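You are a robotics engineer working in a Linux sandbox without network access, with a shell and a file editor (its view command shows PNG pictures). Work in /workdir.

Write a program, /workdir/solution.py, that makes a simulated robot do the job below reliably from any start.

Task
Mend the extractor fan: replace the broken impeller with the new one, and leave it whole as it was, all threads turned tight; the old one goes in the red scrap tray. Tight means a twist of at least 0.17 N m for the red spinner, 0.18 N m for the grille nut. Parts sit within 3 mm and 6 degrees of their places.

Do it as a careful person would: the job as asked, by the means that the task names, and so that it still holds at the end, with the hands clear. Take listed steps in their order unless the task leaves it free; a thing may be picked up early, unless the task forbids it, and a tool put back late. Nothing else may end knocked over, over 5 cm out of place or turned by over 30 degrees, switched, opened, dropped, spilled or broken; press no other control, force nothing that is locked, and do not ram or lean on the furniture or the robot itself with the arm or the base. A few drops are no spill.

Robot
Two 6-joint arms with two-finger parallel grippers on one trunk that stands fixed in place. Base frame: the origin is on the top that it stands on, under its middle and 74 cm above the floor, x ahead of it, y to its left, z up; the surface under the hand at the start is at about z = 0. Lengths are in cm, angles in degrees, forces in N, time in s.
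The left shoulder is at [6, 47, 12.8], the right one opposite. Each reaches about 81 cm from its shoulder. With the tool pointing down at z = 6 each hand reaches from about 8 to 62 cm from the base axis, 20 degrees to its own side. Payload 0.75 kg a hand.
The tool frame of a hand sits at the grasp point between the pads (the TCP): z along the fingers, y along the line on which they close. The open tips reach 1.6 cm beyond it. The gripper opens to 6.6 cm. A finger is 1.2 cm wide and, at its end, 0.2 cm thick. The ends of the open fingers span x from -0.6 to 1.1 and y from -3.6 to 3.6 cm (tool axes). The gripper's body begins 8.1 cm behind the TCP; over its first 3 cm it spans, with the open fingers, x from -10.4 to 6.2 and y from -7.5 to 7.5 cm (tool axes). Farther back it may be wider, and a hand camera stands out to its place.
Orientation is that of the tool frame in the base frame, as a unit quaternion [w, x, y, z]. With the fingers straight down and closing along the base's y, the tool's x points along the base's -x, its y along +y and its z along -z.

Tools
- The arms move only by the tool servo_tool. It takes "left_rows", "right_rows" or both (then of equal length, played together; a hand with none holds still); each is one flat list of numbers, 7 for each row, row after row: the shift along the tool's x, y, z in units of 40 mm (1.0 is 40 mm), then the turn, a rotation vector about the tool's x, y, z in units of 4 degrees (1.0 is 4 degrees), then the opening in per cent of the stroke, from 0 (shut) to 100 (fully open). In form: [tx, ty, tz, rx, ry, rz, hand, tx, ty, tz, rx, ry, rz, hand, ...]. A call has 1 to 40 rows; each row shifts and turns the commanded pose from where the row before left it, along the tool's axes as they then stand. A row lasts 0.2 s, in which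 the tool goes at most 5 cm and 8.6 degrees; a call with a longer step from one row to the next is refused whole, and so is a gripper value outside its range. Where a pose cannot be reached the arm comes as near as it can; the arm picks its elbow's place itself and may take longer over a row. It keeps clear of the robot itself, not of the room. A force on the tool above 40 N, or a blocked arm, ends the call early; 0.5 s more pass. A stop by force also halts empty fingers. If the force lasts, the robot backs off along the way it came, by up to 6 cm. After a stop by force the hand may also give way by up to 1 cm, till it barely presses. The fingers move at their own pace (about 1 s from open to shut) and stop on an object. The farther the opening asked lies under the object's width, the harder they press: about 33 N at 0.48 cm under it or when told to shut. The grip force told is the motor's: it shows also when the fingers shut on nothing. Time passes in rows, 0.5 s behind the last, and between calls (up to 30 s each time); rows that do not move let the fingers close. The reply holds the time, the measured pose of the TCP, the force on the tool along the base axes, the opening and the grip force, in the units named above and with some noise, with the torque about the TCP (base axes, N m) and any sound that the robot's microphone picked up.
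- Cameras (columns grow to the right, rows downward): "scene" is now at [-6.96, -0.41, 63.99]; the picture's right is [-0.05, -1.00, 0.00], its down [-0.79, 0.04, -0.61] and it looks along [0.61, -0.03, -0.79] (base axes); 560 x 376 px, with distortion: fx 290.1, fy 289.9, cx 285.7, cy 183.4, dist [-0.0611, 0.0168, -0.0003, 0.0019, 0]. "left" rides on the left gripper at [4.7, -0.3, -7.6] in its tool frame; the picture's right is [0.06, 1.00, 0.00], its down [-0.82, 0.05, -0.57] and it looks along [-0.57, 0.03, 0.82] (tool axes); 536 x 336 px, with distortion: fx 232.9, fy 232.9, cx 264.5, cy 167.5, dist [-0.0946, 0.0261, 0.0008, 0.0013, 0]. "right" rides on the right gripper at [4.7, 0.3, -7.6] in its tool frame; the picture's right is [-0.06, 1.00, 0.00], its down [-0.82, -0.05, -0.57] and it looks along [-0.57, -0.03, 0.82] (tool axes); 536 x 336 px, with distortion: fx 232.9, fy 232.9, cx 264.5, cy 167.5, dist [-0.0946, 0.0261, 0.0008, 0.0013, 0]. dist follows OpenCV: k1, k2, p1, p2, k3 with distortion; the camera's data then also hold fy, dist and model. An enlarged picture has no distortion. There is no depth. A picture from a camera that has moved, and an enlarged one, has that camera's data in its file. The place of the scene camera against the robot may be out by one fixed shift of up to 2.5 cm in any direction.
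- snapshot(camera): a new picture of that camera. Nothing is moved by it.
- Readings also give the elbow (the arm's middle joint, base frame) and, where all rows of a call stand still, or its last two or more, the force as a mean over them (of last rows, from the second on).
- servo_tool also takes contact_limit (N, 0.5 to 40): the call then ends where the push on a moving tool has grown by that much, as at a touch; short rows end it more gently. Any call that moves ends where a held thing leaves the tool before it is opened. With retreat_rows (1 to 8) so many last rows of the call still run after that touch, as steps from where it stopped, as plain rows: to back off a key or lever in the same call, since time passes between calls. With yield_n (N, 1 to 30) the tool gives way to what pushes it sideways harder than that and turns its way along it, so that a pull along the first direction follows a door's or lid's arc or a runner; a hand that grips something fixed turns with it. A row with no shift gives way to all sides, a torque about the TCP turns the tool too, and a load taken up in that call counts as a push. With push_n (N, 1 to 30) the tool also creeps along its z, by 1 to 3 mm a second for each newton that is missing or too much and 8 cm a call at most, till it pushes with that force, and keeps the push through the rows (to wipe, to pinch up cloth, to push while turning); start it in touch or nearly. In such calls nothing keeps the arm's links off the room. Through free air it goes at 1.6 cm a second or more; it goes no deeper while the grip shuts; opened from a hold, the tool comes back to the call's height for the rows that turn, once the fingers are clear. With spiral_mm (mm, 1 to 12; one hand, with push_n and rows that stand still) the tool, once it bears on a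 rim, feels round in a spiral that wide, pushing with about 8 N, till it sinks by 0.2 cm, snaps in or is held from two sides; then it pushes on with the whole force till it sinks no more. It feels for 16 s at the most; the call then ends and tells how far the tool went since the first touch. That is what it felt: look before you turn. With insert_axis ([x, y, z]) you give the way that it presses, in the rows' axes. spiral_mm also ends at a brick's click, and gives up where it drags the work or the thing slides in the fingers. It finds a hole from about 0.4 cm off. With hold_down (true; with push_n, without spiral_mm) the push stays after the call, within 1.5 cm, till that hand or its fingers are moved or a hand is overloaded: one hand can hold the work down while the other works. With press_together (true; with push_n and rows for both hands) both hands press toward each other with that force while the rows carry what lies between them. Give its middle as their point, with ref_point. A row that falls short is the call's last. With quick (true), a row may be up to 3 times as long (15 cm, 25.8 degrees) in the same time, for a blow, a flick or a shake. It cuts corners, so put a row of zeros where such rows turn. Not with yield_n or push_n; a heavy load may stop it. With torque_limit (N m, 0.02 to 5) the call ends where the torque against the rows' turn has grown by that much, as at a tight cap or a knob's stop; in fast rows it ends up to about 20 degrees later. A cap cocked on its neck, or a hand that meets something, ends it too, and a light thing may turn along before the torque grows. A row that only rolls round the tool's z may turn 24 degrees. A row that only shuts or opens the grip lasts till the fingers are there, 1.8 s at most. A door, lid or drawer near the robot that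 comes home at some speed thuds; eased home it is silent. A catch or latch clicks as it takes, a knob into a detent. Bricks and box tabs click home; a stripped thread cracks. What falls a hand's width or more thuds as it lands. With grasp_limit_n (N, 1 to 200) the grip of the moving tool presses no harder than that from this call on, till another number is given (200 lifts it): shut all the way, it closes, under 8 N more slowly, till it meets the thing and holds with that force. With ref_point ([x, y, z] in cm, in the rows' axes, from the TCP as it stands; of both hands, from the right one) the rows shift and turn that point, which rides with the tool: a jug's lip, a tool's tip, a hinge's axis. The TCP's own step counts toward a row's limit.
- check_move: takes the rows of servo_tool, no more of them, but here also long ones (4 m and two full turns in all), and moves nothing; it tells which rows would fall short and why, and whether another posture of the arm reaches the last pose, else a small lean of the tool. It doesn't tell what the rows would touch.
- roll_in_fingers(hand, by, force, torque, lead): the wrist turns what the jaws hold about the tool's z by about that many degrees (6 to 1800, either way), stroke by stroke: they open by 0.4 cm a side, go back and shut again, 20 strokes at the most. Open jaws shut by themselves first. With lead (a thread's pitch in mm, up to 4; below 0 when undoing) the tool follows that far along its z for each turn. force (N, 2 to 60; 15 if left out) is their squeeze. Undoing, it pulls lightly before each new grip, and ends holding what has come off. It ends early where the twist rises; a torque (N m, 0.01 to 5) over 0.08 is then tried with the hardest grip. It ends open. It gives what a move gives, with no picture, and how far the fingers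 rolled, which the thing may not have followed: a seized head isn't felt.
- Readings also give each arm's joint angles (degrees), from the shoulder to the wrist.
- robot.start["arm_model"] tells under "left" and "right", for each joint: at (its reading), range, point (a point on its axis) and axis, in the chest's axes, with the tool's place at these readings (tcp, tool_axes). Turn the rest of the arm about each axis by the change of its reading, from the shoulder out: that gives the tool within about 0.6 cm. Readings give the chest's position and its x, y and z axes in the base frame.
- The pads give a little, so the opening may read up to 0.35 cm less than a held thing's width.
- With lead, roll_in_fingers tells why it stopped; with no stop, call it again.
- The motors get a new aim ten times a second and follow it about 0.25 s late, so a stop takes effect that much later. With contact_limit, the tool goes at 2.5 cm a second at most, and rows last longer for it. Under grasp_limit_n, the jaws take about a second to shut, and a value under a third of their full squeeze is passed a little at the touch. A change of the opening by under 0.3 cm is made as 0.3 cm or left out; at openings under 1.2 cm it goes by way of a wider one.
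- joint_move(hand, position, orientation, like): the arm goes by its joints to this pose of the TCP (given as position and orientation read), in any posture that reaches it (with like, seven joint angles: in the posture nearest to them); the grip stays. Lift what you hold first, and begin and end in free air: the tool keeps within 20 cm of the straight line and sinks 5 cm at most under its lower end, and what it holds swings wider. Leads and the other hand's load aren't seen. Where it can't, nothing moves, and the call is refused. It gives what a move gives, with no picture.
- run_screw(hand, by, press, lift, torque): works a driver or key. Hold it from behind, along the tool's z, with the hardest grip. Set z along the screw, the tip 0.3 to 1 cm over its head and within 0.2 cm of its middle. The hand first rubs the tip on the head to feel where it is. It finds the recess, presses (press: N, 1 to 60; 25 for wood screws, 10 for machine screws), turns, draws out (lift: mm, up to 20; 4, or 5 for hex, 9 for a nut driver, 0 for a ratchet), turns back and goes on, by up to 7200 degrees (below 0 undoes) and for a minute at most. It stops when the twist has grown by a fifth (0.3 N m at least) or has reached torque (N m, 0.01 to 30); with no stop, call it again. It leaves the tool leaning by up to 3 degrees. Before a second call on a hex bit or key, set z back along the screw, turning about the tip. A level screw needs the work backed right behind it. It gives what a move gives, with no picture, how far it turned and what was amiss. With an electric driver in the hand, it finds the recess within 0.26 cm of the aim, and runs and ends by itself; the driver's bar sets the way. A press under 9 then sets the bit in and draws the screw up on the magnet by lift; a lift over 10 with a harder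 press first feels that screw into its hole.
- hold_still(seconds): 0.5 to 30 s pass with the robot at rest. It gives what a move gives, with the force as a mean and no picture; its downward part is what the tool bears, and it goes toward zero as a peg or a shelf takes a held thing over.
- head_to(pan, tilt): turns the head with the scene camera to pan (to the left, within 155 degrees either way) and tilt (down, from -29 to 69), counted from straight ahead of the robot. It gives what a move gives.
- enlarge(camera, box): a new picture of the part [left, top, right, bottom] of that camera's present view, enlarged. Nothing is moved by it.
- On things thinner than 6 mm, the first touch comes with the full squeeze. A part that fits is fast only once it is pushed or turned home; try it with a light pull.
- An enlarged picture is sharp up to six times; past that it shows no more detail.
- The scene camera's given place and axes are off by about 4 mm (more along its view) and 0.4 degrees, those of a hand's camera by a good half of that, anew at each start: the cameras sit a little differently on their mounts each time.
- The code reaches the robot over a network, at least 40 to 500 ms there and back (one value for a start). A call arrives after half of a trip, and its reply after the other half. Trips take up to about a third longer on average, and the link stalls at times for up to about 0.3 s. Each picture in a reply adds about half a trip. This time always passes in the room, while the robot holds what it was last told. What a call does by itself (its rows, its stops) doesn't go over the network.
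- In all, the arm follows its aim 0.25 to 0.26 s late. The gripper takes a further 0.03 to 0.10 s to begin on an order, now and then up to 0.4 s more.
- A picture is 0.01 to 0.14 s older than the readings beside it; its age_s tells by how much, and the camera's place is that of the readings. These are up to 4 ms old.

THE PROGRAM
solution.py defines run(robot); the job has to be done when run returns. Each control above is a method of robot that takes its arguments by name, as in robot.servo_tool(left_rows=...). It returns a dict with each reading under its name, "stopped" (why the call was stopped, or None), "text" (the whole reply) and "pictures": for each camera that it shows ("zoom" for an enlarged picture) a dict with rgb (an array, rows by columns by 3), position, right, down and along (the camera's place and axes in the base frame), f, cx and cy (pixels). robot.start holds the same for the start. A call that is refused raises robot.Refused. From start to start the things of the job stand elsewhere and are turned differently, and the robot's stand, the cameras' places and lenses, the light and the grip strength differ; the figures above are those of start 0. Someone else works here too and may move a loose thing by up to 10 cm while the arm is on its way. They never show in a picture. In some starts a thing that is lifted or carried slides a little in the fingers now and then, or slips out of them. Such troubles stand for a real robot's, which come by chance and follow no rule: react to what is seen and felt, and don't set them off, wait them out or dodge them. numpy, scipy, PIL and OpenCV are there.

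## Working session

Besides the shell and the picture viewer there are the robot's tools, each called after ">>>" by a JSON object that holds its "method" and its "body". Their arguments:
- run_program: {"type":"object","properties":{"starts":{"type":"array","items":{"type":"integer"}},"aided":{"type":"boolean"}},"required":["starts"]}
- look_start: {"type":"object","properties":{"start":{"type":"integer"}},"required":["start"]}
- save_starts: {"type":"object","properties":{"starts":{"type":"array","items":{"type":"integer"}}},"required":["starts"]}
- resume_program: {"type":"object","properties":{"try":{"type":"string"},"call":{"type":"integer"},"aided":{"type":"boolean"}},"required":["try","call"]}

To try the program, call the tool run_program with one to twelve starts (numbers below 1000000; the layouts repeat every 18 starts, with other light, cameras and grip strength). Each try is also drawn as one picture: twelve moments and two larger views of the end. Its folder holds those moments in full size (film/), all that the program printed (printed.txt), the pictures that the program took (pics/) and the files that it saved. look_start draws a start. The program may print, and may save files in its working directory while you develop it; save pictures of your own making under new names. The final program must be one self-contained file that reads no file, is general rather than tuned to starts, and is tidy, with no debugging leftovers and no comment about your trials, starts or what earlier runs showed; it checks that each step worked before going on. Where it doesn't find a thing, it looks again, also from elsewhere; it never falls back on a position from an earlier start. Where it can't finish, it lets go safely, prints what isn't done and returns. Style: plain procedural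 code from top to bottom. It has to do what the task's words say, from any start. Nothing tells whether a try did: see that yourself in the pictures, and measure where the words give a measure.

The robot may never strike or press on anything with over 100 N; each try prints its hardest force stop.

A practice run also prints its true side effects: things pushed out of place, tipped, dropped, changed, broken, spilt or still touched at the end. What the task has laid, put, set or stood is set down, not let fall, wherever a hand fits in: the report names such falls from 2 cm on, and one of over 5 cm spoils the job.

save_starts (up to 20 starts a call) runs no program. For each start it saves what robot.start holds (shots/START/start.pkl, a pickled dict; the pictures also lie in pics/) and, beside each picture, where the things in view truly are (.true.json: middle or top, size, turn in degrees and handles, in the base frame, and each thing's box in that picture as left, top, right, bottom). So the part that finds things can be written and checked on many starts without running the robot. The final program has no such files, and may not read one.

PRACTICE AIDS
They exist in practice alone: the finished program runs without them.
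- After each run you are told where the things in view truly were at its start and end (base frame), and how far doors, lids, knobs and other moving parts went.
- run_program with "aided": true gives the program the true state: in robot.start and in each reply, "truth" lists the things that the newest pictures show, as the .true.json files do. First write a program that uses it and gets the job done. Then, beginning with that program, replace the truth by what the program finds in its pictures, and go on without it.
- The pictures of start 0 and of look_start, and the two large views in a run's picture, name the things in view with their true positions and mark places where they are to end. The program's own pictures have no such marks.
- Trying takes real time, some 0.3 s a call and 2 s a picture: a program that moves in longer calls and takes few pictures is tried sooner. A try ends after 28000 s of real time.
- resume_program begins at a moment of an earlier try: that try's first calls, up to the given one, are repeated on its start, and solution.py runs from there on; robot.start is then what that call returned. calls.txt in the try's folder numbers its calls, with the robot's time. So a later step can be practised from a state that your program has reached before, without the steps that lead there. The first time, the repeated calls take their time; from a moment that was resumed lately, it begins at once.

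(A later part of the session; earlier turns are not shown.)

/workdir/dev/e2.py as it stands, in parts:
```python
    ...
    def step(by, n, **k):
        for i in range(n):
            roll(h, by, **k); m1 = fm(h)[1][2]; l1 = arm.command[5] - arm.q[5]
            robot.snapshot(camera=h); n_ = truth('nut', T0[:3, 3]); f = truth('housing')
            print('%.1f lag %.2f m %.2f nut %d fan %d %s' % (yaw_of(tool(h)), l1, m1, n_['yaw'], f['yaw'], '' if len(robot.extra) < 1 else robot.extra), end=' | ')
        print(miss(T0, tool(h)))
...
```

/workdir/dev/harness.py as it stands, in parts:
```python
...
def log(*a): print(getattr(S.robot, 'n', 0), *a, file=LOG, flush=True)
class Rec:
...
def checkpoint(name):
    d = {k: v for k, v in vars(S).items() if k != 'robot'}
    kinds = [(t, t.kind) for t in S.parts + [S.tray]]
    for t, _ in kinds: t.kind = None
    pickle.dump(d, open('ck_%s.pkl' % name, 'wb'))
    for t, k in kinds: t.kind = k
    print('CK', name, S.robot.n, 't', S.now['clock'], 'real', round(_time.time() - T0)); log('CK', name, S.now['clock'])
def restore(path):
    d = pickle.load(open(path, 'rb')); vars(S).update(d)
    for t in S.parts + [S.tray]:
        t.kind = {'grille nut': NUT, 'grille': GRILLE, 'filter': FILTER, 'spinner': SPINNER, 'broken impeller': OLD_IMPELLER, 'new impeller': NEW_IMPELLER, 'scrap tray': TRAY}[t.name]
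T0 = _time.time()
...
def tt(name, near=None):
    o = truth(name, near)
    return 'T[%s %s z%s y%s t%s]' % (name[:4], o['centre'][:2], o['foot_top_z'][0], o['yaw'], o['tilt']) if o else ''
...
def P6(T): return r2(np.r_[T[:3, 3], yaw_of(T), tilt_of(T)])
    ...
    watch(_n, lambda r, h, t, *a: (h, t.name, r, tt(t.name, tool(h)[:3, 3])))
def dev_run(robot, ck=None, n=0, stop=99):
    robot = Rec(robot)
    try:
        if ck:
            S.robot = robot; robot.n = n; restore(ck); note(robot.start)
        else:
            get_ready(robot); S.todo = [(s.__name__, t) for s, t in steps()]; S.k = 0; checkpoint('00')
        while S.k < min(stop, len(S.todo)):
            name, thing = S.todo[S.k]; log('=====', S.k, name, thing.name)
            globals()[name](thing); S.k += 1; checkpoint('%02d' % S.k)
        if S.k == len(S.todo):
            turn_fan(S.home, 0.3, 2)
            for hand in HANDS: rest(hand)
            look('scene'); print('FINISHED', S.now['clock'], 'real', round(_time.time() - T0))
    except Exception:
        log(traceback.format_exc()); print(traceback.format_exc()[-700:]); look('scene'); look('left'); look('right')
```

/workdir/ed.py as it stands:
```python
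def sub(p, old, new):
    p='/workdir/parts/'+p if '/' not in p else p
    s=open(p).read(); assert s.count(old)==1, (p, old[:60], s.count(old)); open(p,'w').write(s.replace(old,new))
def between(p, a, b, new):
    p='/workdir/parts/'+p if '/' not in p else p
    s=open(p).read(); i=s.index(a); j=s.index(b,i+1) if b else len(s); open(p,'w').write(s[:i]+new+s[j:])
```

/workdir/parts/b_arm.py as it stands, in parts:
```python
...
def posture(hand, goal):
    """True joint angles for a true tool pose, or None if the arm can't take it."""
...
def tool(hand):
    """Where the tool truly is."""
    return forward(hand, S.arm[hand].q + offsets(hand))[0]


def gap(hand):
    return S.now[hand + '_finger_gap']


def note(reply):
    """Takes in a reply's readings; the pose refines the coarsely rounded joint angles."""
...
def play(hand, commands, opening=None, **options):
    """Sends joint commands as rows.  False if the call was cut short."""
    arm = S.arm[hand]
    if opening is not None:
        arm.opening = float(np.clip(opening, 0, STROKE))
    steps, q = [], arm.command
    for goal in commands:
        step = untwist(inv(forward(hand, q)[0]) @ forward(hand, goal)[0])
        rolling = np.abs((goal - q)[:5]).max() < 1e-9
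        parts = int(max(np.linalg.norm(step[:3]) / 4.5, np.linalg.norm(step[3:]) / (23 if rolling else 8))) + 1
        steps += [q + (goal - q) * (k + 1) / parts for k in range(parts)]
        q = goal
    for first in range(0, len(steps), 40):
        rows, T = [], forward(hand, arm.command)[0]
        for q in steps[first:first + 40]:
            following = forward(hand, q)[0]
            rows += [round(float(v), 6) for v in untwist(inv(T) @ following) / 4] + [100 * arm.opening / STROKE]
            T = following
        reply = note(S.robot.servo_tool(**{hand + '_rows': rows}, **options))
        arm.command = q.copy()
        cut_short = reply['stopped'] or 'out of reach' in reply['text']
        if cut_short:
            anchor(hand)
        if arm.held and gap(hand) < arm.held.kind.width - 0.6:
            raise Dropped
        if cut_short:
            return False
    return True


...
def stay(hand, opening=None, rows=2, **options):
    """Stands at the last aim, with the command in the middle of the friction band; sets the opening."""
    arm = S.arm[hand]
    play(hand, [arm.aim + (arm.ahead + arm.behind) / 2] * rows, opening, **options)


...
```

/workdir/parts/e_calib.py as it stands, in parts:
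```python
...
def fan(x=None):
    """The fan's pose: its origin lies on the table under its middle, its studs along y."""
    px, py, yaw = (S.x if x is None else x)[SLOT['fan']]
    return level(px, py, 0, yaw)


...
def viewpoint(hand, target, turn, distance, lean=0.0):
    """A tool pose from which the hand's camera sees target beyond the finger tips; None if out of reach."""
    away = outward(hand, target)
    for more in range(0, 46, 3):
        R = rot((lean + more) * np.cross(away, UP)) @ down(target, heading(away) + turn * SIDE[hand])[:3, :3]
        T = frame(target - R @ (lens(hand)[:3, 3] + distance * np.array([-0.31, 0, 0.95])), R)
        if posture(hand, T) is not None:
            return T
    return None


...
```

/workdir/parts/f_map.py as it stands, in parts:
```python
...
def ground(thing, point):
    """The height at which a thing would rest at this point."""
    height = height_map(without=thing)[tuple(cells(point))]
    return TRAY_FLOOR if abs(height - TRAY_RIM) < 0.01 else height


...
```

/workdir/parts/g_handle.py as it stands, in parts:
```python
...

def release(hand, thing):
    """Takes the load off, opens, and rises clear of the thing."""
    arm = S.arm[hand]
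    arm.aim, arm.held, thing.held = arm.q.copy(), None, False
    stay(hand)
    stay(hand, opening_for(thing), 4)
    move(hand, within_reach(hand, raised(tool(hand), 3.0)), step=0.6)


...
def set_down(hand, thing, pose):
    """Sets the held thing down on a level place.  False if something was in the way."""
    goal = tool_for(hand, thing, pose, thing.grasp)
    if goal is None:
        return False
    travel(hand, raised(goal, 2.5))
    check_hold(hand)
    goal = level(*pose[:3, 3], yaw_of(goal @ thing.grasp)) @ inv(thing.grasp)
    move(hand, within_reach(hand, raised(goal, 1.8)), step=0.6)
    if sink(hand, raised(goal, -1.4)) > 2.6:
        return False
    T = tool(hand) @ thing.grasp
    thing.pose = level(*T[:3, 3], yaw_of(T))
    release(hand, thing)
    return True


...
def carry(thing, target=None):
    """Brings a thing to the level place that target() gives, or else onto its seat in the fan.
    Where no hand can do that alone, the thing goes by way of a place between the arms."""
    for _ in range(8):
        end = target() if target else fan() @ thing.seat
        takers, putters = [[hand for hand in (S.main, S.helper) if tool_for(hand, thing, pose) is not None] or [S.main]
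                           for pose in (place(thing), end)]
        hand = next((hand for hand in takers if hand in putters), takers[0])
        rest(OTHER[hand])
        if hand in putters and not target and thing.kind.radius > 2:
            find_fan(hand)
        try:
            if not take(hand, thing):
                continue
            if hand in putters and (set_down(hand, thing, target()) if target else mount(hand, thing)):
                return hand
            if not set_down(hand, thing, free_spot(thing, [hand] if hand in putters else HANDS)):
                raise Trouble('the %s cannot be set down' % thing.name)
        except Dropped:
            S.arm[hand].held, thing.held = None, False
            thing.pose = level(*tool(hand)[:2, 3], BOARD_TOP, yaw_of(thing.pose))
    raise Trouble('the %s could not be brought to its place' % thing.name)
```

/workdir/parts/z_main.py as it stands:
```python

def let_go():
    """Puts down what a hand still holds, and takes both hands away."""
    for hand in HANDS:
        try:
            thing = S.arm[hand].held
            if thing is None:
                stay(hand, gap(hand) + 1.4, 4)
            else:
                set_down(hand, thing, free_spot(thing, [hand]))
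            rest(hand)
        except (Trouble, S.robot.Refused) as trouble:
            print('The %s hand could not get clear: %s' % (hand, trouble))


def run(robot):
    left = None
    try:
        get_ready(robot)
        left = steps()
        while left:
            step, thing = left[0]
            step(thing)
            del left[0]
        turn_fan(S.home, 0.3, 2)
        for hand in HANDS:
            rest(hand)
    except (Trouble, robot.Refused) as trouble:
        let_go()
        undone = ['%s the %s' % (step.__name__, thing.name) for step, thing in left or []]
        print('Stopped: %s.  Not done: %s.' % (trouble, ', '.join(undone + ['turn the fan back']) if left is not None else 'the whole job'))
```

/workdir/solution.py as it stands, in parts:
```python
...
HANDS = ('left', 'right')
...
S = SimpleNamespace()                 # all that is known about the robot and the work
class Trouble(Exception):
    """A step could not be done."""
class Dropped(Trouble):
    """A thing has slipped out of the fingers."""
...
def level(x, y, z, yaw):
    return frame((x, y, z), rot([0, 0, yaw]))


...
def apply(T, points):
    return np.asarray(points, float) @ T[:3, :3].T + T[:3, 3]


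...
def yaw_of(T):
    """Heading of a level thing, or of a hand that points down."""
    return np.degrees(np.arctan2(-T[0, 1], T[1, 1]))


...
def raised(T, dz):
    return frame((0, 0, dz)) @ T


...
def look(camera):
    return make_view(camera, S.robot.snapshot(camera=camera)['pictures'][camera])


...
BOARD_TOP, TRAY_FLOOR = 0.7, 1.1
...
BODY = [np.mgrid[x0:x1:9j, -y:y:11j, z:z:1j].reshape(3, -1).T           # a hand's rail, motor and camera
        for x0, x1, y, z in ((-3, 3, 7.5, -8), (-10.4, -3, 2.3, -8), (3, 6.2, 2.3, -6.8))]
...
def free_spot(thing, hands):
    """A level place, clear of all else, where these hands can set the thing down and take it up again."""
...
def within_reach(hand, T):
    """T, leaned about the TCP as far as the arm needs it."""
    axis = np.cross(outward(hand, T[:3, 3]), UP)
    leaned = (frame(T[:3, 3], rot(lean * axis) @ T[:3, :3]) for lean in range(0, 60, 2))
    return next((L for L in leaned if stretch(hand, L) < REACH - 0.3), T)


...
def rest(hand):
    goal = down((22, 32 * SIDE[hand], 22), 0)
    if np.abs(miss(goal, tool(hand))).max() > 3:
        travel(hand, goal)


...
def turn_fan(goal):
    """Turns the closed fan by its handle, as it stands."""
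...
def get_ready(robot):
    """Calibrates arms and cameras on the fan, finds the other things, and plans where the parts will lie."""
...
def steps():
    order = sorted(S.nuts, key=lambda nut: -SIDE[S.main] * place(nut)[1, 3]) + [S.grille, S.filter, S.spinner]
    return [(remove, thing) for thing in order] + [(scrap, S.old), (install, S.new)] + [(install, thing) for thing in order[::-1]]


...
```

```bash
cd /workdir && python3 - <<'E'
from ed import *
sub('g_handle.py','within_reach(hand, raised(goal, 1.8))','within_reach(hand, raised(goal, 2.1))')
sub('e_calib.py','''        if posture(hand, T) is not None:
            return T
    return None
''','''        from_base = np.linalg.norm((apply(T, np.vstack(BODY)) - S.arm[hand].points[1])[:, :2], axis=1).min()
        if from_base > 11 and posture(hand, T) is not None:
            return T
    return None
''')
sub('b_arm.py','''            raise Dropped
''','''            lose(hand)
''')
sub('g_handle.py','def release(hand','''def lose(hand):
    """Notes that the held thing has fallen: back onto its seat, or onto what lies under the hand."""
    thing, S.arm[hand].held = S.arm[hand].held, None
    T = tool(hand) @ thing.grasp
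    thing.held, thing.rise = False, thing.kind.travel
    thing.pose = level(*T[:2, 3], min(BOARD_TOP, ground(thing, T[:3, 3])), yaw_of(T))
    thing.seated = np.linalg.norm((T - fan() @ thing.seat)[:2, 3]) < 1
    raise Dropped('the %s has slipped out of the fingers' % thing.name)


def release(hand''')
sub('g_handle.py','''            S.arm[hand].held, thing.held = None, False
            thing.pose = level(*tool(hand)[:2, 3], BOARD_TOP, yaw_of(thing.pose))
''','''            continue
''')
open('parts/z_main.py','w').write('''

def let_go():
    """Puts down what a hand still holds, and takes both hands away."""
    for hand in HANDS:
        try:
            thing = S.arm[hand].held
            if thing is None:
                stay(hand, gap(hand) + 1.4, 4)
            else:
                set_down(hand, thing, free_spot(thing, [hand]))
            rest(hand)
        except (Trouble, S.robot.Refused) as trouble:
            print('The %s hand could not get clear: %s' % (hand, trouble))


def persist(step, *arguments):
    """Does a step; after a mishap it lets go and begins that step anew."""
    for last in (False, False, True):
        try:
            return step(*arguments)
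        except (Trouble, S.robot.Refused) as trouble:
            print('Mishap: %s' % trouble)
            let_go()
            if last:
                raise Trouble(trouble)


def finish():
    turn_fan(S.home, 0.3, 2)
    for hand in HANDS:
        rest(hand)


def run(robot):
    left = None
    try:
        persist(get_ready, robot)
        left = steps()
        while left:
            persist(*left[0])
            del left[0]
        persist(finish)
    except Trouble as trouble:
        undone = ['%s the %s' % (step.__name__, thing.name) for step, thing in left or []] + ['turn the fan back']
        print('Stopped: %s.  Not done: %s.' % (trouble, 'the whole job' if left is None else ', '.join(undone)))
''')
between('/workdir/dev/harness.py',"def dev_run",None,'''_lg = let_go
def let_go():
    log('LETGO', traceback.format_exc()[-900:].replace('\\n', '|')); look('scene'); _lg()
_lose = lose
def lose(hand):
    t = S.arm[hand].held; log('DROPPED', t.name, P6(tool(hand)), gap(hand), tt(t.name, tool(hand)[:3, 3])); look('scene'); look(hand); _lose(hand)
def dev_run(robot, ck=None, n=0, stop=99):
    robot = Rec(robot)
    try:
        if ck:
            S.robot = robot; robot.n = n; restore(ck); note(robot.start)
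        else:
            get_ready(robot); S.todo = [(s.__name__, t) for s, t in steps()]; S.k = 0; checkpoint('00')
        while S.k < min(stop, len(S.todo)):
            name, thing = S.todo[S.k]; log('=====', S.k, name, thing.name)
            persist(globals()[name], thing); S.k += 1; checkpoint('%02d' % S.k)
        if S.k == len(S.todo):
            log('=====', 12, 'finish'); persist(finish)
            look('scene'); print('FINISHED', S.now['clock'], 'real', round(_time.time() - T0))
    except Exception:
        log(traceback.format_exc()); print(traceback.format_exc()[-300:]); look('scene'); look('left'); look('right')
''')
sub('/workdir/dev/harness.py',"print('CK', name, S.robot.n, 't', S.now['clock'], 'real', round(_time.time() - T0)); log('CK', name, S.now['clock'])","log('CK', name, S.now['clock'], round(_time.time() - T0))")
E
OMP_NUM_THREADS=1 python3 mock.py 9 2 | cut -c1-330; python3 mk.py dev/go.py; python3 -m pyflakes solution.py 2>/dev/null | head
```

```text
9 ok calls 675 t 1553 pole=3.9 hands=3.7 j5=41.1 body=-1.8(travel<reach_round<take<carry<install('left', array([10.9, 37.8, 23.2]), array([ 6.2,  2.3, -6.8]), array([20.4,  3.3]))) held=0.1(dip<hover<mount<carry<install)
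2 ok calls 709 t 1624 pole=4.6 hands=3.7 j5=39.9 body=0.7 held=0.1(dip<hover<mount<carry<install)
```

>>> {"method": "run_program", "body": {"starts": [2,3,4,5,6,8,9,12], "aided": true}}

```text
start 2: the program ran to its end; ended at 650 s after 395 calls; force stops 0; side effects: none; picture: runs/022_start2/film.png
truly, at the start (base frame, cm): extractor fan housing middle [33.9, 12.1, 5.8], turned -123.0 degrees; new impeller middle [34.8, -11.7, 2.0], turned 126.0 degrees; dust filter middle [33.9, 12.1, 8.2], turned -123.0 degrees; fan grille middle [33.9, 12.1, 9.2], turned -123.0 degrees; grille nut middle [37.4, 17.5, 10.3], turned -123.0 degrees; grille nut middle [30.5, 6.7, 10.3], turned -123.0 degrees; red scrap tray top [35.2, -30.3, 1.1], turned -92.0 degrees; grey work board middle [30.4, -3.1, 0.8], turned -92.0 degrees; red scrap tray middle [35.2, -30.3, 1.8], turned -92.0 degrees; leaflet middle [57.4, 7.1, 13.3], turned -90.0 degrees; orange t-shirt middle [38.3, 48.4, 3.8], its own corners (two of the hem, then the upper outer ends) [[32.4, 47.8, 0.5], [36.7, 48.2, 0.5], [41.5, 38.3, 0.5], [33.8, 55.9, 0.7]], the middle of its top edge [47.1, 47.3, 0.5], 21% lying open; white laundry tray middle [38.0, 47.5, 2.3], turned -90.0 degrees
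truly, at the end (base frame, cm): extractor fan housing middle [34.1, 12.3, 5.8], turned 94.0 degrees; new impeller middle [34.8, -11.8, 2.0], turned 126.0 degrees; dust filter middle [34.1, 12.3, 8.2], turned 94.0 degrees; fan grille middle [25.9, 12.9, 7.8], turned 81.0 degrees; grille nut middle [13.8, 27.5, 0.7], turned -47.0 degrees; grille nut middle [8.3, 27.3, 0.7], turned 122.0 degrees; red scrap tray top [35.2, -30.3, 1.1], turned -93.0 degrees; red scrap tray middle [35.2, -30.3, 1.8], turned -93.0 degrees; orange t-shirt middle [38.3, 48.4, 3.8], its own corners (two of the hem, then the upper outer ends) [[32.4, 47.8, 0.5], [36.7, 48.2, 0.5], [41.5, 38.3, 0.5], [33.8, 55.9, 0.7]], the middle of its top edge [47.1, 47.3, 0.5], 21% lying open; white laundry tray middle [38.0, 47.5, 2.3], turned -90.0 degrees; grey work board middle [30.4, -3.1, 0.8], turned -93.0 degrees; purple towel middle [59.9, 43.8, 2.2], its own corners [[62.3, 54.2, 0.3], [55.3, 40.5, 0.3], [57.7, 29.6, 0.3], [68.5, 52.3, 0.3]], 23% lying open; leaflet middle [57.4, 7.1, 13.3], turned -90.0 degrees
Mishap: the grille is not to be found
Mishap: the grille is not to be found
Mishap: the grille is not to be found
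k (most recent call last):
  File "solution.py", line 1712, in dev_run
    persist(globals()[name], thing); S.k += 1; checkpoint('%02d' % S.k)
    ~~~~~~~^^^^^^^^^^^^^^^^^^^^^^^^
  File "solution.py", line 1592, in persist
    raise Trouble(trouble)
<run_path>.Trouble: the grille is not to be found

start 3: the program ran to its end; ended at 741 s after 435 calls; force stops 0; side effects: vent spinner is still touched; picture: runs/022_start3/film.png
truly, at the start (base frame, cm): extractor fan housing middle [27.8, 15.5, 5.8], turned -52.0 degrees; new impeller middle [25.0, -12.3, 2.0], turned -87.0 degrees; dust filter middle [27.8, 15.5, 8.2], turned -52.0 degrees; fan grille middle [27.8, 15.5, 9.2], turned -52.0 degrees; grille nut middle [23.8, 20.5, 10.3], turned -52.0 degrees; grille nut middle [31.8, 10.5, 10.3], turned -52.0 degrees; red scrap tray top [30.8, -27.4, 1.1], turned -91.0 degrees; grey work board middle [25.2, -0.3, 0.8], turned -91.0 degrees; orange t-shirt middle [33.3, 53.4, 3.8], its own corners (two of the hem, then the upper outer ends) [[27.3, 52.9, 0.5], [31.7, 53.2, 0.5], [36.5, 43.3, 0.5], [28.8, 60.9, 0.7]], the middle of its top edge [42.1, 52.3, 0.5], 21% lying open; white laundry tray middle [33.0, 52.5, 2.3], turned -90.0 degrees; leaflet middle [52.5, 12.5, 13.3], turned -90.0 degrees; purple towel middle [54.9, 48.8, 2.2], its own corners [[57.3, 59.2, 0.3], [50.3, 45.5, 0.3], [52.7, 34.6, 0.3], [63.5, 57.3, 0.3]], 23% lying open; red scrap tray middle [30.8, -27.4, 1.8], turned -91.0 degrees
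truly, at the end (base frame, cm): extractor fan housing middle [27.9, 14.8, 5.8], turned 101.0 degrees; new impeller middle [25.0, -12.3, 2.0], turned -87.0 degrees; dust filter middle [-1.8, 29.3, 1.0], turned 92.0 degrees; fan grille middle [2.1, 14.7, 2.0], turned 91.0 degrees; red spinner middle [22.6, 31.5, 20.9], turned -33.0 degrees; grille nut middle [7.9, 27.0, 0.7], turned -64.0 degrees; grille nut middle [4.8, 25.5, 0.7], turned -160.0 degrees; broken impeller middle [28.4, 15.0, 4.2], turned 101.0 degrees; red scrap tray top [30.8, -27.4, 1.1], turned -91.0 degrees; red scrap tray middle [30.8, -27.4, 1.8], turned -91.0 degrees; orange t-shirt middle [33.3, 53.4, 3.8], its own corners (two of the hem, then the upper outer ends) [[27.3, 52.9, 0.5], [31.7, 53.2, 0.5], [36.5, 43.3, 0.5], [28.8, 60.9, 0.7]], the middle of its top edge [42.1, 52.3, 0.5], 21% lying open; white laundry tray middle [33.0, 52.5, 2.3], turned -90.0 degrees; leaflet middle [52.5, 12.5, 13.3], turned -90.0 degrees; grey work board middle [25.2, -0.4, 0.8], turned -91.0 degrees; purple towel middle [54.9, 48.8, 2.2], its own corners [[57.3, 59.2, 0.3], [50.3, 45.5, 0.3], [52.7, 34.6, 0.3], [63.5, 57.3, 0.3]], 23% lying open
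Mishap: the spinner cannot be set down
Mishap: the spinner is not to be found
Mishap: the spinner is not to be found
 (most recent call last):
  File "solution.py", line 1712, in dev_run
    persist(globals()[name], thing); S.k += 1; checkpoint('%02d' % S.k)
    ~~~~~~~^^^^^^^^^^^^^^^^^^^^^^^^
  File "solution.py", line 1592, in persist
    raise Trouble(trouble)
<run_path>.Trouble: the spinner is not to be found

start 4: the program ran to its end; ended at 972 s after 631 calls; force stops 0; side effects: none; picture: runs/022_start4/film.png
truly, at the start (base frame, cm): extractor fan housing middle [35.6, 6.5, 5.8], turned -131.0 degrees; new impeller middle [33.4, -15.5, 2.0], turned 99.0 degrees; dust filter middle [35.6, 6.5, 8.2], turned -131.0 degrees; fan grille middle [35.6, 6.5, 9.2], turned -131.0 degrees; grille nut middle [39.7, 11.3, 10.3], turned -131.0 degrees; grille nut middle [31.4, 1.6, 10.3], turned -131.0 degrees; red scrap tray top [38.5, -28.8, 1.1], turned -90.0 degrees; grey work board middle [32.5, -1.8, 0.8], turned -90.0 degrees; leaflet middle [57.5, 7.5, 13.3], turned -90.0 degrees; red scrap tray middle [38.5, -28.8, 1.8], turned -90.0 degrees; orange t-shirt middle [38.3, 48.4, 3.8], its own corners (two of the hem, then the upper outer ends) [[32.4, 47.8, 0.5], [36.7, 48.2, 0.5], [41.5, 38.3, 0.5], [33.8, 55.9, 0.7]], the middle of its top edge [47.1, 47.3, 0.5], 21% lying open; white laundry tray middle [38.0, 47.5, 2.3], turned -90.0 degrees
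truly, at the end (base frame, cm): extractor fan housing middle [36.3, 6.4, 5.8], turned 97.0 degrees; new impeller middle [33.4, -15.5, 2.0], turned 99.0 degrees; dust filter middle [10.6, 11.7, 1.0], turned -179.0 degrees; fan grille middle [36.1, 26.4, 2.7], turned 89.0 degrees; red spinner middle [24.7, 6.2, 1.5], turned -40.0 degrees; grille nut middle [15.0, 2.7, 0.7], turned -50.0 degrees; grille nut middle [14.8, -2.9, 0.7], turned 134.0 degrees; broken impeller middle [38.9, -29.0, 2.4], turned 28.0 degrees; red scrap tray top [38.6, -28.8, 1.1], turned -90.0 degrees; red scrap tray middle [38.6, -28.8, 1.8], turned -90.0 degrees; orange t-shirt middle [38.3, 48.4, 3.8], its own corners (two of the hem, then the upper outer ends) [[32.4, 47.8, 0.5], [36.7, 48.2, 0.5], [41.5, 38.3, 0.5], [33.8, 55.9, 0.7]], the middle of its top edge [47.1, 47.3, 0.5], 21% lying open; white laundry tray middle [38.0, 47.5, 2.3], turned -90.0 degrees; grey work board middle [32.5, -1.8, 0.8], turned -90.0 degrees; purple towel middle [59.9, 43.8, 2.2], its own corners [[62.3, 54.2, 0.3], [55.3, 40.5, 0.3], [57.7, 29.6, 0.3], [68.5, 52.3, 0.3]], 23% lying open; leaflet middle [57.5, 7.5, 13.3], turned -90.0 degrees
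Mishap: the scrap tray is not to be found
Mishap: the scrap tray is not to be found
Mishap: the scrap tray is not to be found
ost recent call last):
  File "solution.py", line 1712, in dev_run
    persist(globals()[name], thing); S.k += 1; checkpoint('%02d' % S.k)
    ~~~~~~~^^^^^^^^^^^^^^^^^^^^^^^^
  File "solution.py", line 1592, in persist
    raise Trouble(trouble)
<run_path>.Trouble: the scrap tray is not to be found

start 5: the program ran to its end; ended at 1046 s after 605 calls; force stops 0; side effects: none; picture: runs/022_start5/film.png
truly, at the start (base frame, cm): extractor fan housing middle [29.9, 16.2, 5.8], turned -84.0 degrees; new impeller middle [31.0, -6.2, 2.0], turned -148.0 degrees; dust filter middle [29.9, 16.2, 8.2], turned -84.0 degrees; fan grille middle [29.9, 16.2, 9.2], turned -84.0 degrees; grille nut middle [29.2, 22.6, 10.3], turned -84.0 degrees; grille nut middle [30.5, 9.8, 10.3], turned -84.0 degrees; red scrap tray top [33.5, -23.8, 1.1], turned -90.0 degrees; grey work board middle [27.5, 3.2, 0.8], turned -90.0 degrees; leaflet middle [52.5, 12.5, 13.3], turned -90.0 degrees; red scrap tray middle [33.5, -23.8, 1.8], turned -90.0 degrees; orange t-shirt middle [33.3, 53.4, 3.8], its own corners (two of the hem, then the upper outer ends) [[27.4, 52.8, 0.5], [31.7, 53.2, 0.5], [36.5, 43.3, 0.5], [28.8, 60.9, 0.7]], the middle of its top edge [42.1, 52.3, 0.5], 21% lying open; white laundry tray middle [33.0, 52.5, 2.3], turned -90.0 degrees; purple towel middle [54.9, 48.8, 2.2], its own corners [[57.3, 59.2, 0.3], [50.3, 45.5, 0.3], [52.7, 34.6, 0.3], [63.5, 57.3, 0.3]], 23% lying open
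truly, at the end (base frame, cm): extractor fan housing middle [31.2, 16.7, 5.8], turned -123.0 degrees; new impeller middle [31.0, -6.3, 2.0], turned -148.0 degrees; dust filter middle [30.4, 32.2, 1.7], turned 178.0 degrees; fan grille middle [3.2, 16.3, 2.0], turned 91.0 degrees; red spinner middle [31.4, 4.3, 1.5], turned -179.0 degrees; grille nut middle [9.7, 28.3, 0.7], turned -50.0 degrees; grille nut middle [4.2, 28.4, 0.7], turned 100.0 degrees; broken impeller middle [33.4, -22.9, 2.4], turned 171.0 degrees; red scrap tray top [33.5, -23.8, 1.1], turned -90.0 degrees; red scrap tray middle [33.5, -23.8, 1.8], turned -90.0 degrees; orange t-shirt middle [33.3, 53.4, 3.8], its own corners (two of the hem, then the upper outer ends) [[27.4, 52.8, 0.5], [31.7, 53.2, 0.5], [36.5, 43.3, 0.5], [28.8, 60.9, 0.7]], the middle of its top edge [42.1, 52.3, 0.5], 21% lying open; white laundry tray middle [33.0, 52.5, 2.3], turned -90.0 degrees; grey work board middle [27.5, 3.2, 0.8], turned -90.0 degrees; leaflet middle [52.5, 12.5, 13.3], turned -90.0 degrees; purple towel middle [54.9, 48.8, 2.2], its own corners [[57.3, 59.2, 0.3], [50.3, 45.5, 0.3], [52.7, 34.6, 0.3], [63.5, 57.3, 0.3]], 23% lying open
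Mishap: the scrap tray is not to be found
Mishap: the scrap tray is not to be found
Mishap: the scrap tray is not to be found
ost recent call last):
  File "solution.py", line 1712, in dev_run
    persist(globals()[name], thing); S.k += 1; checkpoint('%02d' % S.k)
    ~~~~~~~^^^^^^^^^^^^^^^^^^^^^^^^
  File "solution.py", line 1592, in persist
    raise Trouble(trouble)
<run_path>.Trouble: the scrap tray is not to be found

start 6: the program ran to its end; ended at 1004 s after 621 calls; force stops 0; side effects: none; picture: runs/022_start6/film.png
truly, at the start (base frame, cm): extractor fan housing middle [29.4, 8.7, 5.8], turned -127.0 degrees; new impeller middle [33.4, -10.2, 2.0], turned -61.0 degrees; dust filter middle [29.4, 8.7, 8.2], turned -127.0 degrees; fan grille middle [29.4, 8.7, 9.2], turned -127.0 degrees; grille nut middle [33.3, 13.8, 10.3], turned -127.0 degrees; grille nut middle [25.5, 3.6, 10.3], turned -127.0 degrees; red scrap tray top [33.5, -23.8, 1.1], turned -90.0 degrees; leaflet middle [52.5, 12.5, 13.3], turned -90.0 degrees; grey work board middle [27.5, 3.2, 0.8], turned -90.0 degrees; red scrap tray middle [33.5, -23.8, 1.8], turned -90.0 degrees; orange t-shirt middle [33.3, 53.4, 3.8], its own corners (two of the hem, then the upper outer ends) [[27.4, 52.8, 0.5], [31.7, 53.2, 0.5], [36.5, 43.3, 0.5], [28.8, 60.9, 0.7]], the middle of its top edge [42.1, 52.3, 0.5], 21% lying open; white laundry tray middle [33.0, 52.5, 2.3], turned -90.0 degrees
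truly, at the end (base frame, cm): extractor fan housing middle [29.6, 8.9, 5.8], turned 102.0 degrees; new impeller middle [33.4, -10.2, 2.0], turned -61.0 degrees; dust filter middle [33.7, 24.7, 1.7], turned 178.0 degrees; fan grille middle [3.2, 15.4, 2.0], turned 90.0 degrees; red spinner middle [18.0, 8.9, 1.5], turned -2.0 degrees; grille nut middle [9.4, 27.6, 0.7], turned -41.0 degrees; grille nut middle [3.9, 27.7, 0.7], turned 125.0 degrees; broken impeller middle [33.8, -23.4, 2.4], turned 62.0 degrees; red scrap tray top [33.5, -23.8, 1.1], turned -90.0 degrees; red scrap tray middle [33.5, -23.8, 1.8], turned -90.0 degrees; orange t-shirt middle [33.3, 53.4, 3.8], its own corners (two of the hem, then the upper outer ends) [[27.4, 52.8, 0.5], [31.7, 53.2, 0.5], [36.5, 43.3, 0.5], [28.8, 60.9, 0.7]], the middle of its top edge [42.1, 52.3, 0.5], 21% lying open; white laundry tray middle [33.0, 52.5, 2.3], turned -90.0 degrees; grey work board middle [27.5, 3.2, 0.8], turned -90.0 degrees; leaflet middle [52.5, 12.5, 13.3], turned -90.0 degrees; purple towel middle [54.9, 48.8, 2.2], its own corners [[57.3, 59.2, 0.3], [50.3, 45.5, 0.3], [52.7, 34.6, 0.3], [63.5, 57.3, 0.3]], 23% lying open
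Mishap: the scrap tray is not to be found
Mishap: the scrap tray is not to be found
Mishap: the scrap tray is not to be found
ost recent call last):
  File "solution.py", line 1712, in dev_run
    persist(globals()[name], thing); S.k += 1; checkpoint('%02d' % S.k)
    ~~~~~~~^^^^^^^^^^^^^^^^^^^^^^^^
  File "solution.py", line 1592, in persist
    raise Trouble(trouble)
<run_path>.Trouble: the scrap tray is not to be found

start 8: the program ran to its end; ended at 983 s after 639 calls; force stops 0; side effects: none; picture: runs/022_start8/film.png
truly, at the start (base frame, cm): extractor fan housing middle [31.1, 4.9, 5.8], turned -78.0 degrees; new impeller middle [23.0, -12.9, 2.0], turned -90.0 degrees; dust filter middle [31.1, 4.9, 8.2], turned -78.0 degrees; fan grille middle [31.1, 4.9, 9.2], turned -78.0 degrees; grille nut middle [29.8, 11.1, 10.3], turned -78.0 degrees; grille nut middle [32.4, -1.4, 10.3], turned -78.0 degrees; red scrap tray top [33.5, -23.8, 1.1], turned -90.0 degrees; leaflet middle [52.5, 12.5, 13.3], turned -90.0 degrees; red scrap tray middle [33.5, -23.8, 1.8], turned -90.0 degrees; grey work board middle [27.5, 3.2, 0.8], turned -90.0 degrees; orange t-shirt middle [33.3, 53.4, 3.8], its own corners (two of the hem, then the upper outer ends) [[27.4, 52.8, 0.5], [31.7, 53.2, 0.5], [36.5, 43.3, 0.5], [28.8, 60.9, 0.7]], the middle of its top edge [42.1, 52.3, 0.5], 21% lying open
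truly, at the end (base frame, cm): extractor fan housing middle [31.0, 4.4, 5.8], turned 109.0 degrees; new impeller middle [23.0, -12.9, 2.0], turned -90.0 degrees; dust filter middle [34.2, 20.7, 1.7], turned 179.0 degrees; fan grille middle [3.5, 15.2, 2.0], turned 91.0 degrees; red spinner middle [19.3, -3.9, 1.5], turned -58.0 degrees; grille nut middle [9.7, 27.2, 0.7], turned -37.0 degrees; grille nut middle [4.1, 27.4, 0.7], turned 127.0 degrees; broken impeller middle [33.9, -23.2, 2.4], turned 83.0 degrees; red scrap tray top [33.6, -23.8, 1.1], turned -90.0 degrees; red scrap tray middle [33.6, -23.8, 1.8], turned -90.0 degrees; orange t-shirt middle [33.3, 53.4, 3.8], its own corners (two of the hem, then the upper outer ends) [[27.4, 52.8, 0.5], [31.7, 53.2, 0.5], [36.5, 43.3, 0.5], [28.8, 60.9, 0.7]], the middle of its top edge [42.1, 52.3, 0.5], 21% lying open; white laundry tray middle [33.0, 52.5, 2.3], turned -90.0 degrees; grey work board middle [27.5, 3.2, 0.8], turned -90.0 degrees; leaflet middle [52.5, 12.5, 13.3], turned -90.0 degrees; purple towel middle [54.9, 48.8, 2.2], its own corners [[57.3, 59.2, 0.3], [50.3, 45.5, 0.3], [52.7, 34.6, 0.3], [63.5, 57.3, 0.3]], 23% lying open
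Mishap: the scrap tray is not to be found
Mishap: the scrap tray is not to be found
Mishap: the scrap tray is not to be found
ost recent call last):
  File "solution.py", line 1712, in dev_run
    persist(globals()[name], thing); S.k += 1; checkpoint('%02d' % S.k)
    ~~~~~~~^^^^^^^^^^^^^^^^^^^^^^^^
  File "solution.py", line 1592, in persist
    raise Trouble(trouble)
<run_path>.Trouble: the scrap tray is not to be found

start 9: the program ran to its end; ended at 973 s after 596 calls; force stops 0; side effects: none; picture: runs/022_start9/film.png
truly, at the start (base frame, cm): extractor fan housing middle [20.4, 3.3, 5.8], turned -132.0 degrees; new impeller middle [23.0, -12.9, 2.0], turned -90.0 degrees; dust filter middle [20.4, 3.3, 8.2], turned -132.0 degrees; fan grille middle [20.4, 3.3, 9.2], turned -132.0 degrees; grille nut middle [24.8, 8.0, 10.3], turned -132.0 degrees; grille nut middle [16.1, -1.4, 10.3], turned -132.0 degrees; red scrap tray top [33.5, -23.8, 1.1], turned -90.0 degrees; leaflet middle [52.5, 12.5, 13.3], turned -90.0 degrees; grey work board middle [27.5, 3.2, 0.8], turned -90.0 degrees; red scrap tray middle [33.5, -23.8, 1.8], turned -90.0 degrees
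truly, at the end (base frame, cm): extractor fan housing middle [20.4, 3.4, 5.8], turned 136.0 degrees; new impeller middle [23.0, -12.9, 2.0], turned -90.0 degrees; dust filter middle [-1.7, 29.9, 1.0], turned 91.0 degrees; fan grille middle [2.9, 15.0, 2.0], turned 90.0 degrees; red spinner middle [32.0, 9.4, 1.5], turned -9.0 degrees; grille nut middle [9.3, 29.7, 0.7], turned -18.0 degrees; grille nut middle [6.0, 26.4, 0.7], turned 118.0 degrees; broken impeller middle [33.9, -23.7, 2.4], turned 74.0 degrees; red scrap tray top [33.6, -23.8, 1.1], turned -90.0 degrees; red scrap tray middle [33.6, -23.8, 1.8], turned -90.0 degrees; orange t-shirt middle [33.3, 53.4, 3.8], its own corners (two of the hem, then the upper outer ends) [[27.4, 52.8, 0.5], [31.7, 53.2, 0.5], [36.5, 43.3, 0.5], [28.8, 60.9, 0.7]], the middle of its top edge [42.1, 52.3, 0.5], 21% lying open; white laundry tray middle [33.0, 52.5, 2.3], turned -90.0 degrees; grey work board middle [27.5, 3.2, 0.8], turned -90.0 degrees; leaflet middle [52.5, 12.5, 13.3], turned -90.0 degrees; purple towel middle [54.9, 48.8, 2.2], its own corners [[57.3, 59.2, 0.3], [50.3, 45.5, 0.3], [52.7, 34.6, 0.3], [63.5, 57.3, 0.3]], 23% lying open
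Mishap: the scrap tray is not to be found
Mishap: the scrap tray is not to be found
Mishap: the scrap tray is not to be found
ost recent call last):
  File "solution.py", line 1712, in dev_run
    persist(globals()[name], thing); S.k += 1; checkpoint('%02d' % S.k)
    ~~~~~~~^^^^^^^^^^^^^^^^^^^^^^^^
  File "solution.py", line 1592, in persist
    raise Trouble(trouble)
<run_path>.Trouble: the scrap tray is not to be found

start 12: the program ran to its end; ended at 987 s after 632 calls; force stops 0; side effects: none; picture: runs/022_start12/film.png
truly, at the start (base frame, cm): extractor fan housing middle [36.7, 2.7, 5.8], turned -82.0 degrees; new impeller middle [27.2, -14.8, 2.0], turned 82.0 degrees; dust filter middle [36.7, 2.7, 8.2], turned -82.0 degrees; fan grille middle [36.7, 2.7, 9.2], turned -82.0 degrees; grille nut middle [35.8, 9.0, 10.3], turned -82.0 degrees; grille nut middle [37.6, -3.7, 10.3], turned -82.0 degrees; red scrap tray top [38.5, -33.8, 1.1], turned -90.0 degrees; grey work board middle [32.5, -6.8, 0.8], turned -90.0 degrees; red scrap tray middle [38.5, -33.8, 1.8], turned -90.0 degrees; leaflet middle [57.5, 2.5, 13.3], turned -90.0 degrees; orange t-shirt middle [38.3, 43.4, 3.8], its own corners (two of the hem, then the upper outer ends) [[32.4, 42.8, 0.5], [36.7, 43.2, 0.5], [41.5, 33.3, 0.5], [33.8, 50.9, 0.7]], the middle of its top edge [47.1, 42.3, 0.5], 21% lying open; white laundry tray middle [38.0, 42.5, 2.3], turned -90.0 degrees; purple towel middle [59.9, 38.8, 2.2], its own corners [[62.3, 49.2, 0.3], [55.3, 35.5, 0.3], [57.7, 24.6, 0.3], [68.5, 47.3, 0.3]], 23% lying open
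truly, at the end (base frame, cm): extractor fan housing middle [37.3, 2.9, 5.8], turned 100.0 degrees; new impeller middle [27.2, -14.8, 2.0], turned 82.0 degrees; dust filter middle [10.3, 12.0, 1.0], turned -179.0 degrees; fan grille middle [34.6, 21.9, 2.7], turned 90.0 degrees; red spinner middle [22.6, 17.3, 1.5], turned -50.0 degrees; grille nut middle [14.9, -2.4, 0.7], turned -50.0 degrees; grille nut middle [15.8, 2.3, 0.7], turned 136.0 degrees; broken impeller middle [38.7, -33.4, 2.4], turned 13.0 degrees; red scrap tray top [38.6, -33.8, 1.1], turned -90.0 degrees; red scrap tray middle [38.6, -33.8, 1.8], turned -90.0 degrees; orange t-shirt middle [38.3, 43.4, 3.8], its own corners (two of the hem, then the upper outer ends) [[32.4, 42.8, 0.5], [36.7, 43.2, 0.5], [41.5, 33.3, 0.5], [33.8, 50.9, 0.7]], the middle of its top edge [47.1, 42.3, 0.5], 21% lying open; white laundry tray middle [38.0, 42.5, 2.3], turned -90.0 degrees; grey work board middle [32.5, -6.8, 0.8], turned -90.0 degrees; purple towel middle [59.9, 38.8, 2.2], its own corners [[62.3, 49.2, 0.3], [55.3, 35.5, 0.3], [57.7, 24.6, 0.3], [68.5, 47.3, 0.3]], 23% lying open
Mishap: the scrap tray is not to be found
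Mishap: the scrap tray is not to be found
Mishap: the scrap tray is not to be found
ost recent call last):
  File "solution.py", line 1712, in dev_run
    persist(globals()[name], thing); S.k += 1; checkpoint('%02d' % S.k)
    ~~~~~~~^^^^^^^^^^^^^^^^^^^^^^^^
  File "solution.py", line 1592, in persist
    raise Trouble(trouble)
<run_path>.Trouble: the scrap tray is not to be found
```

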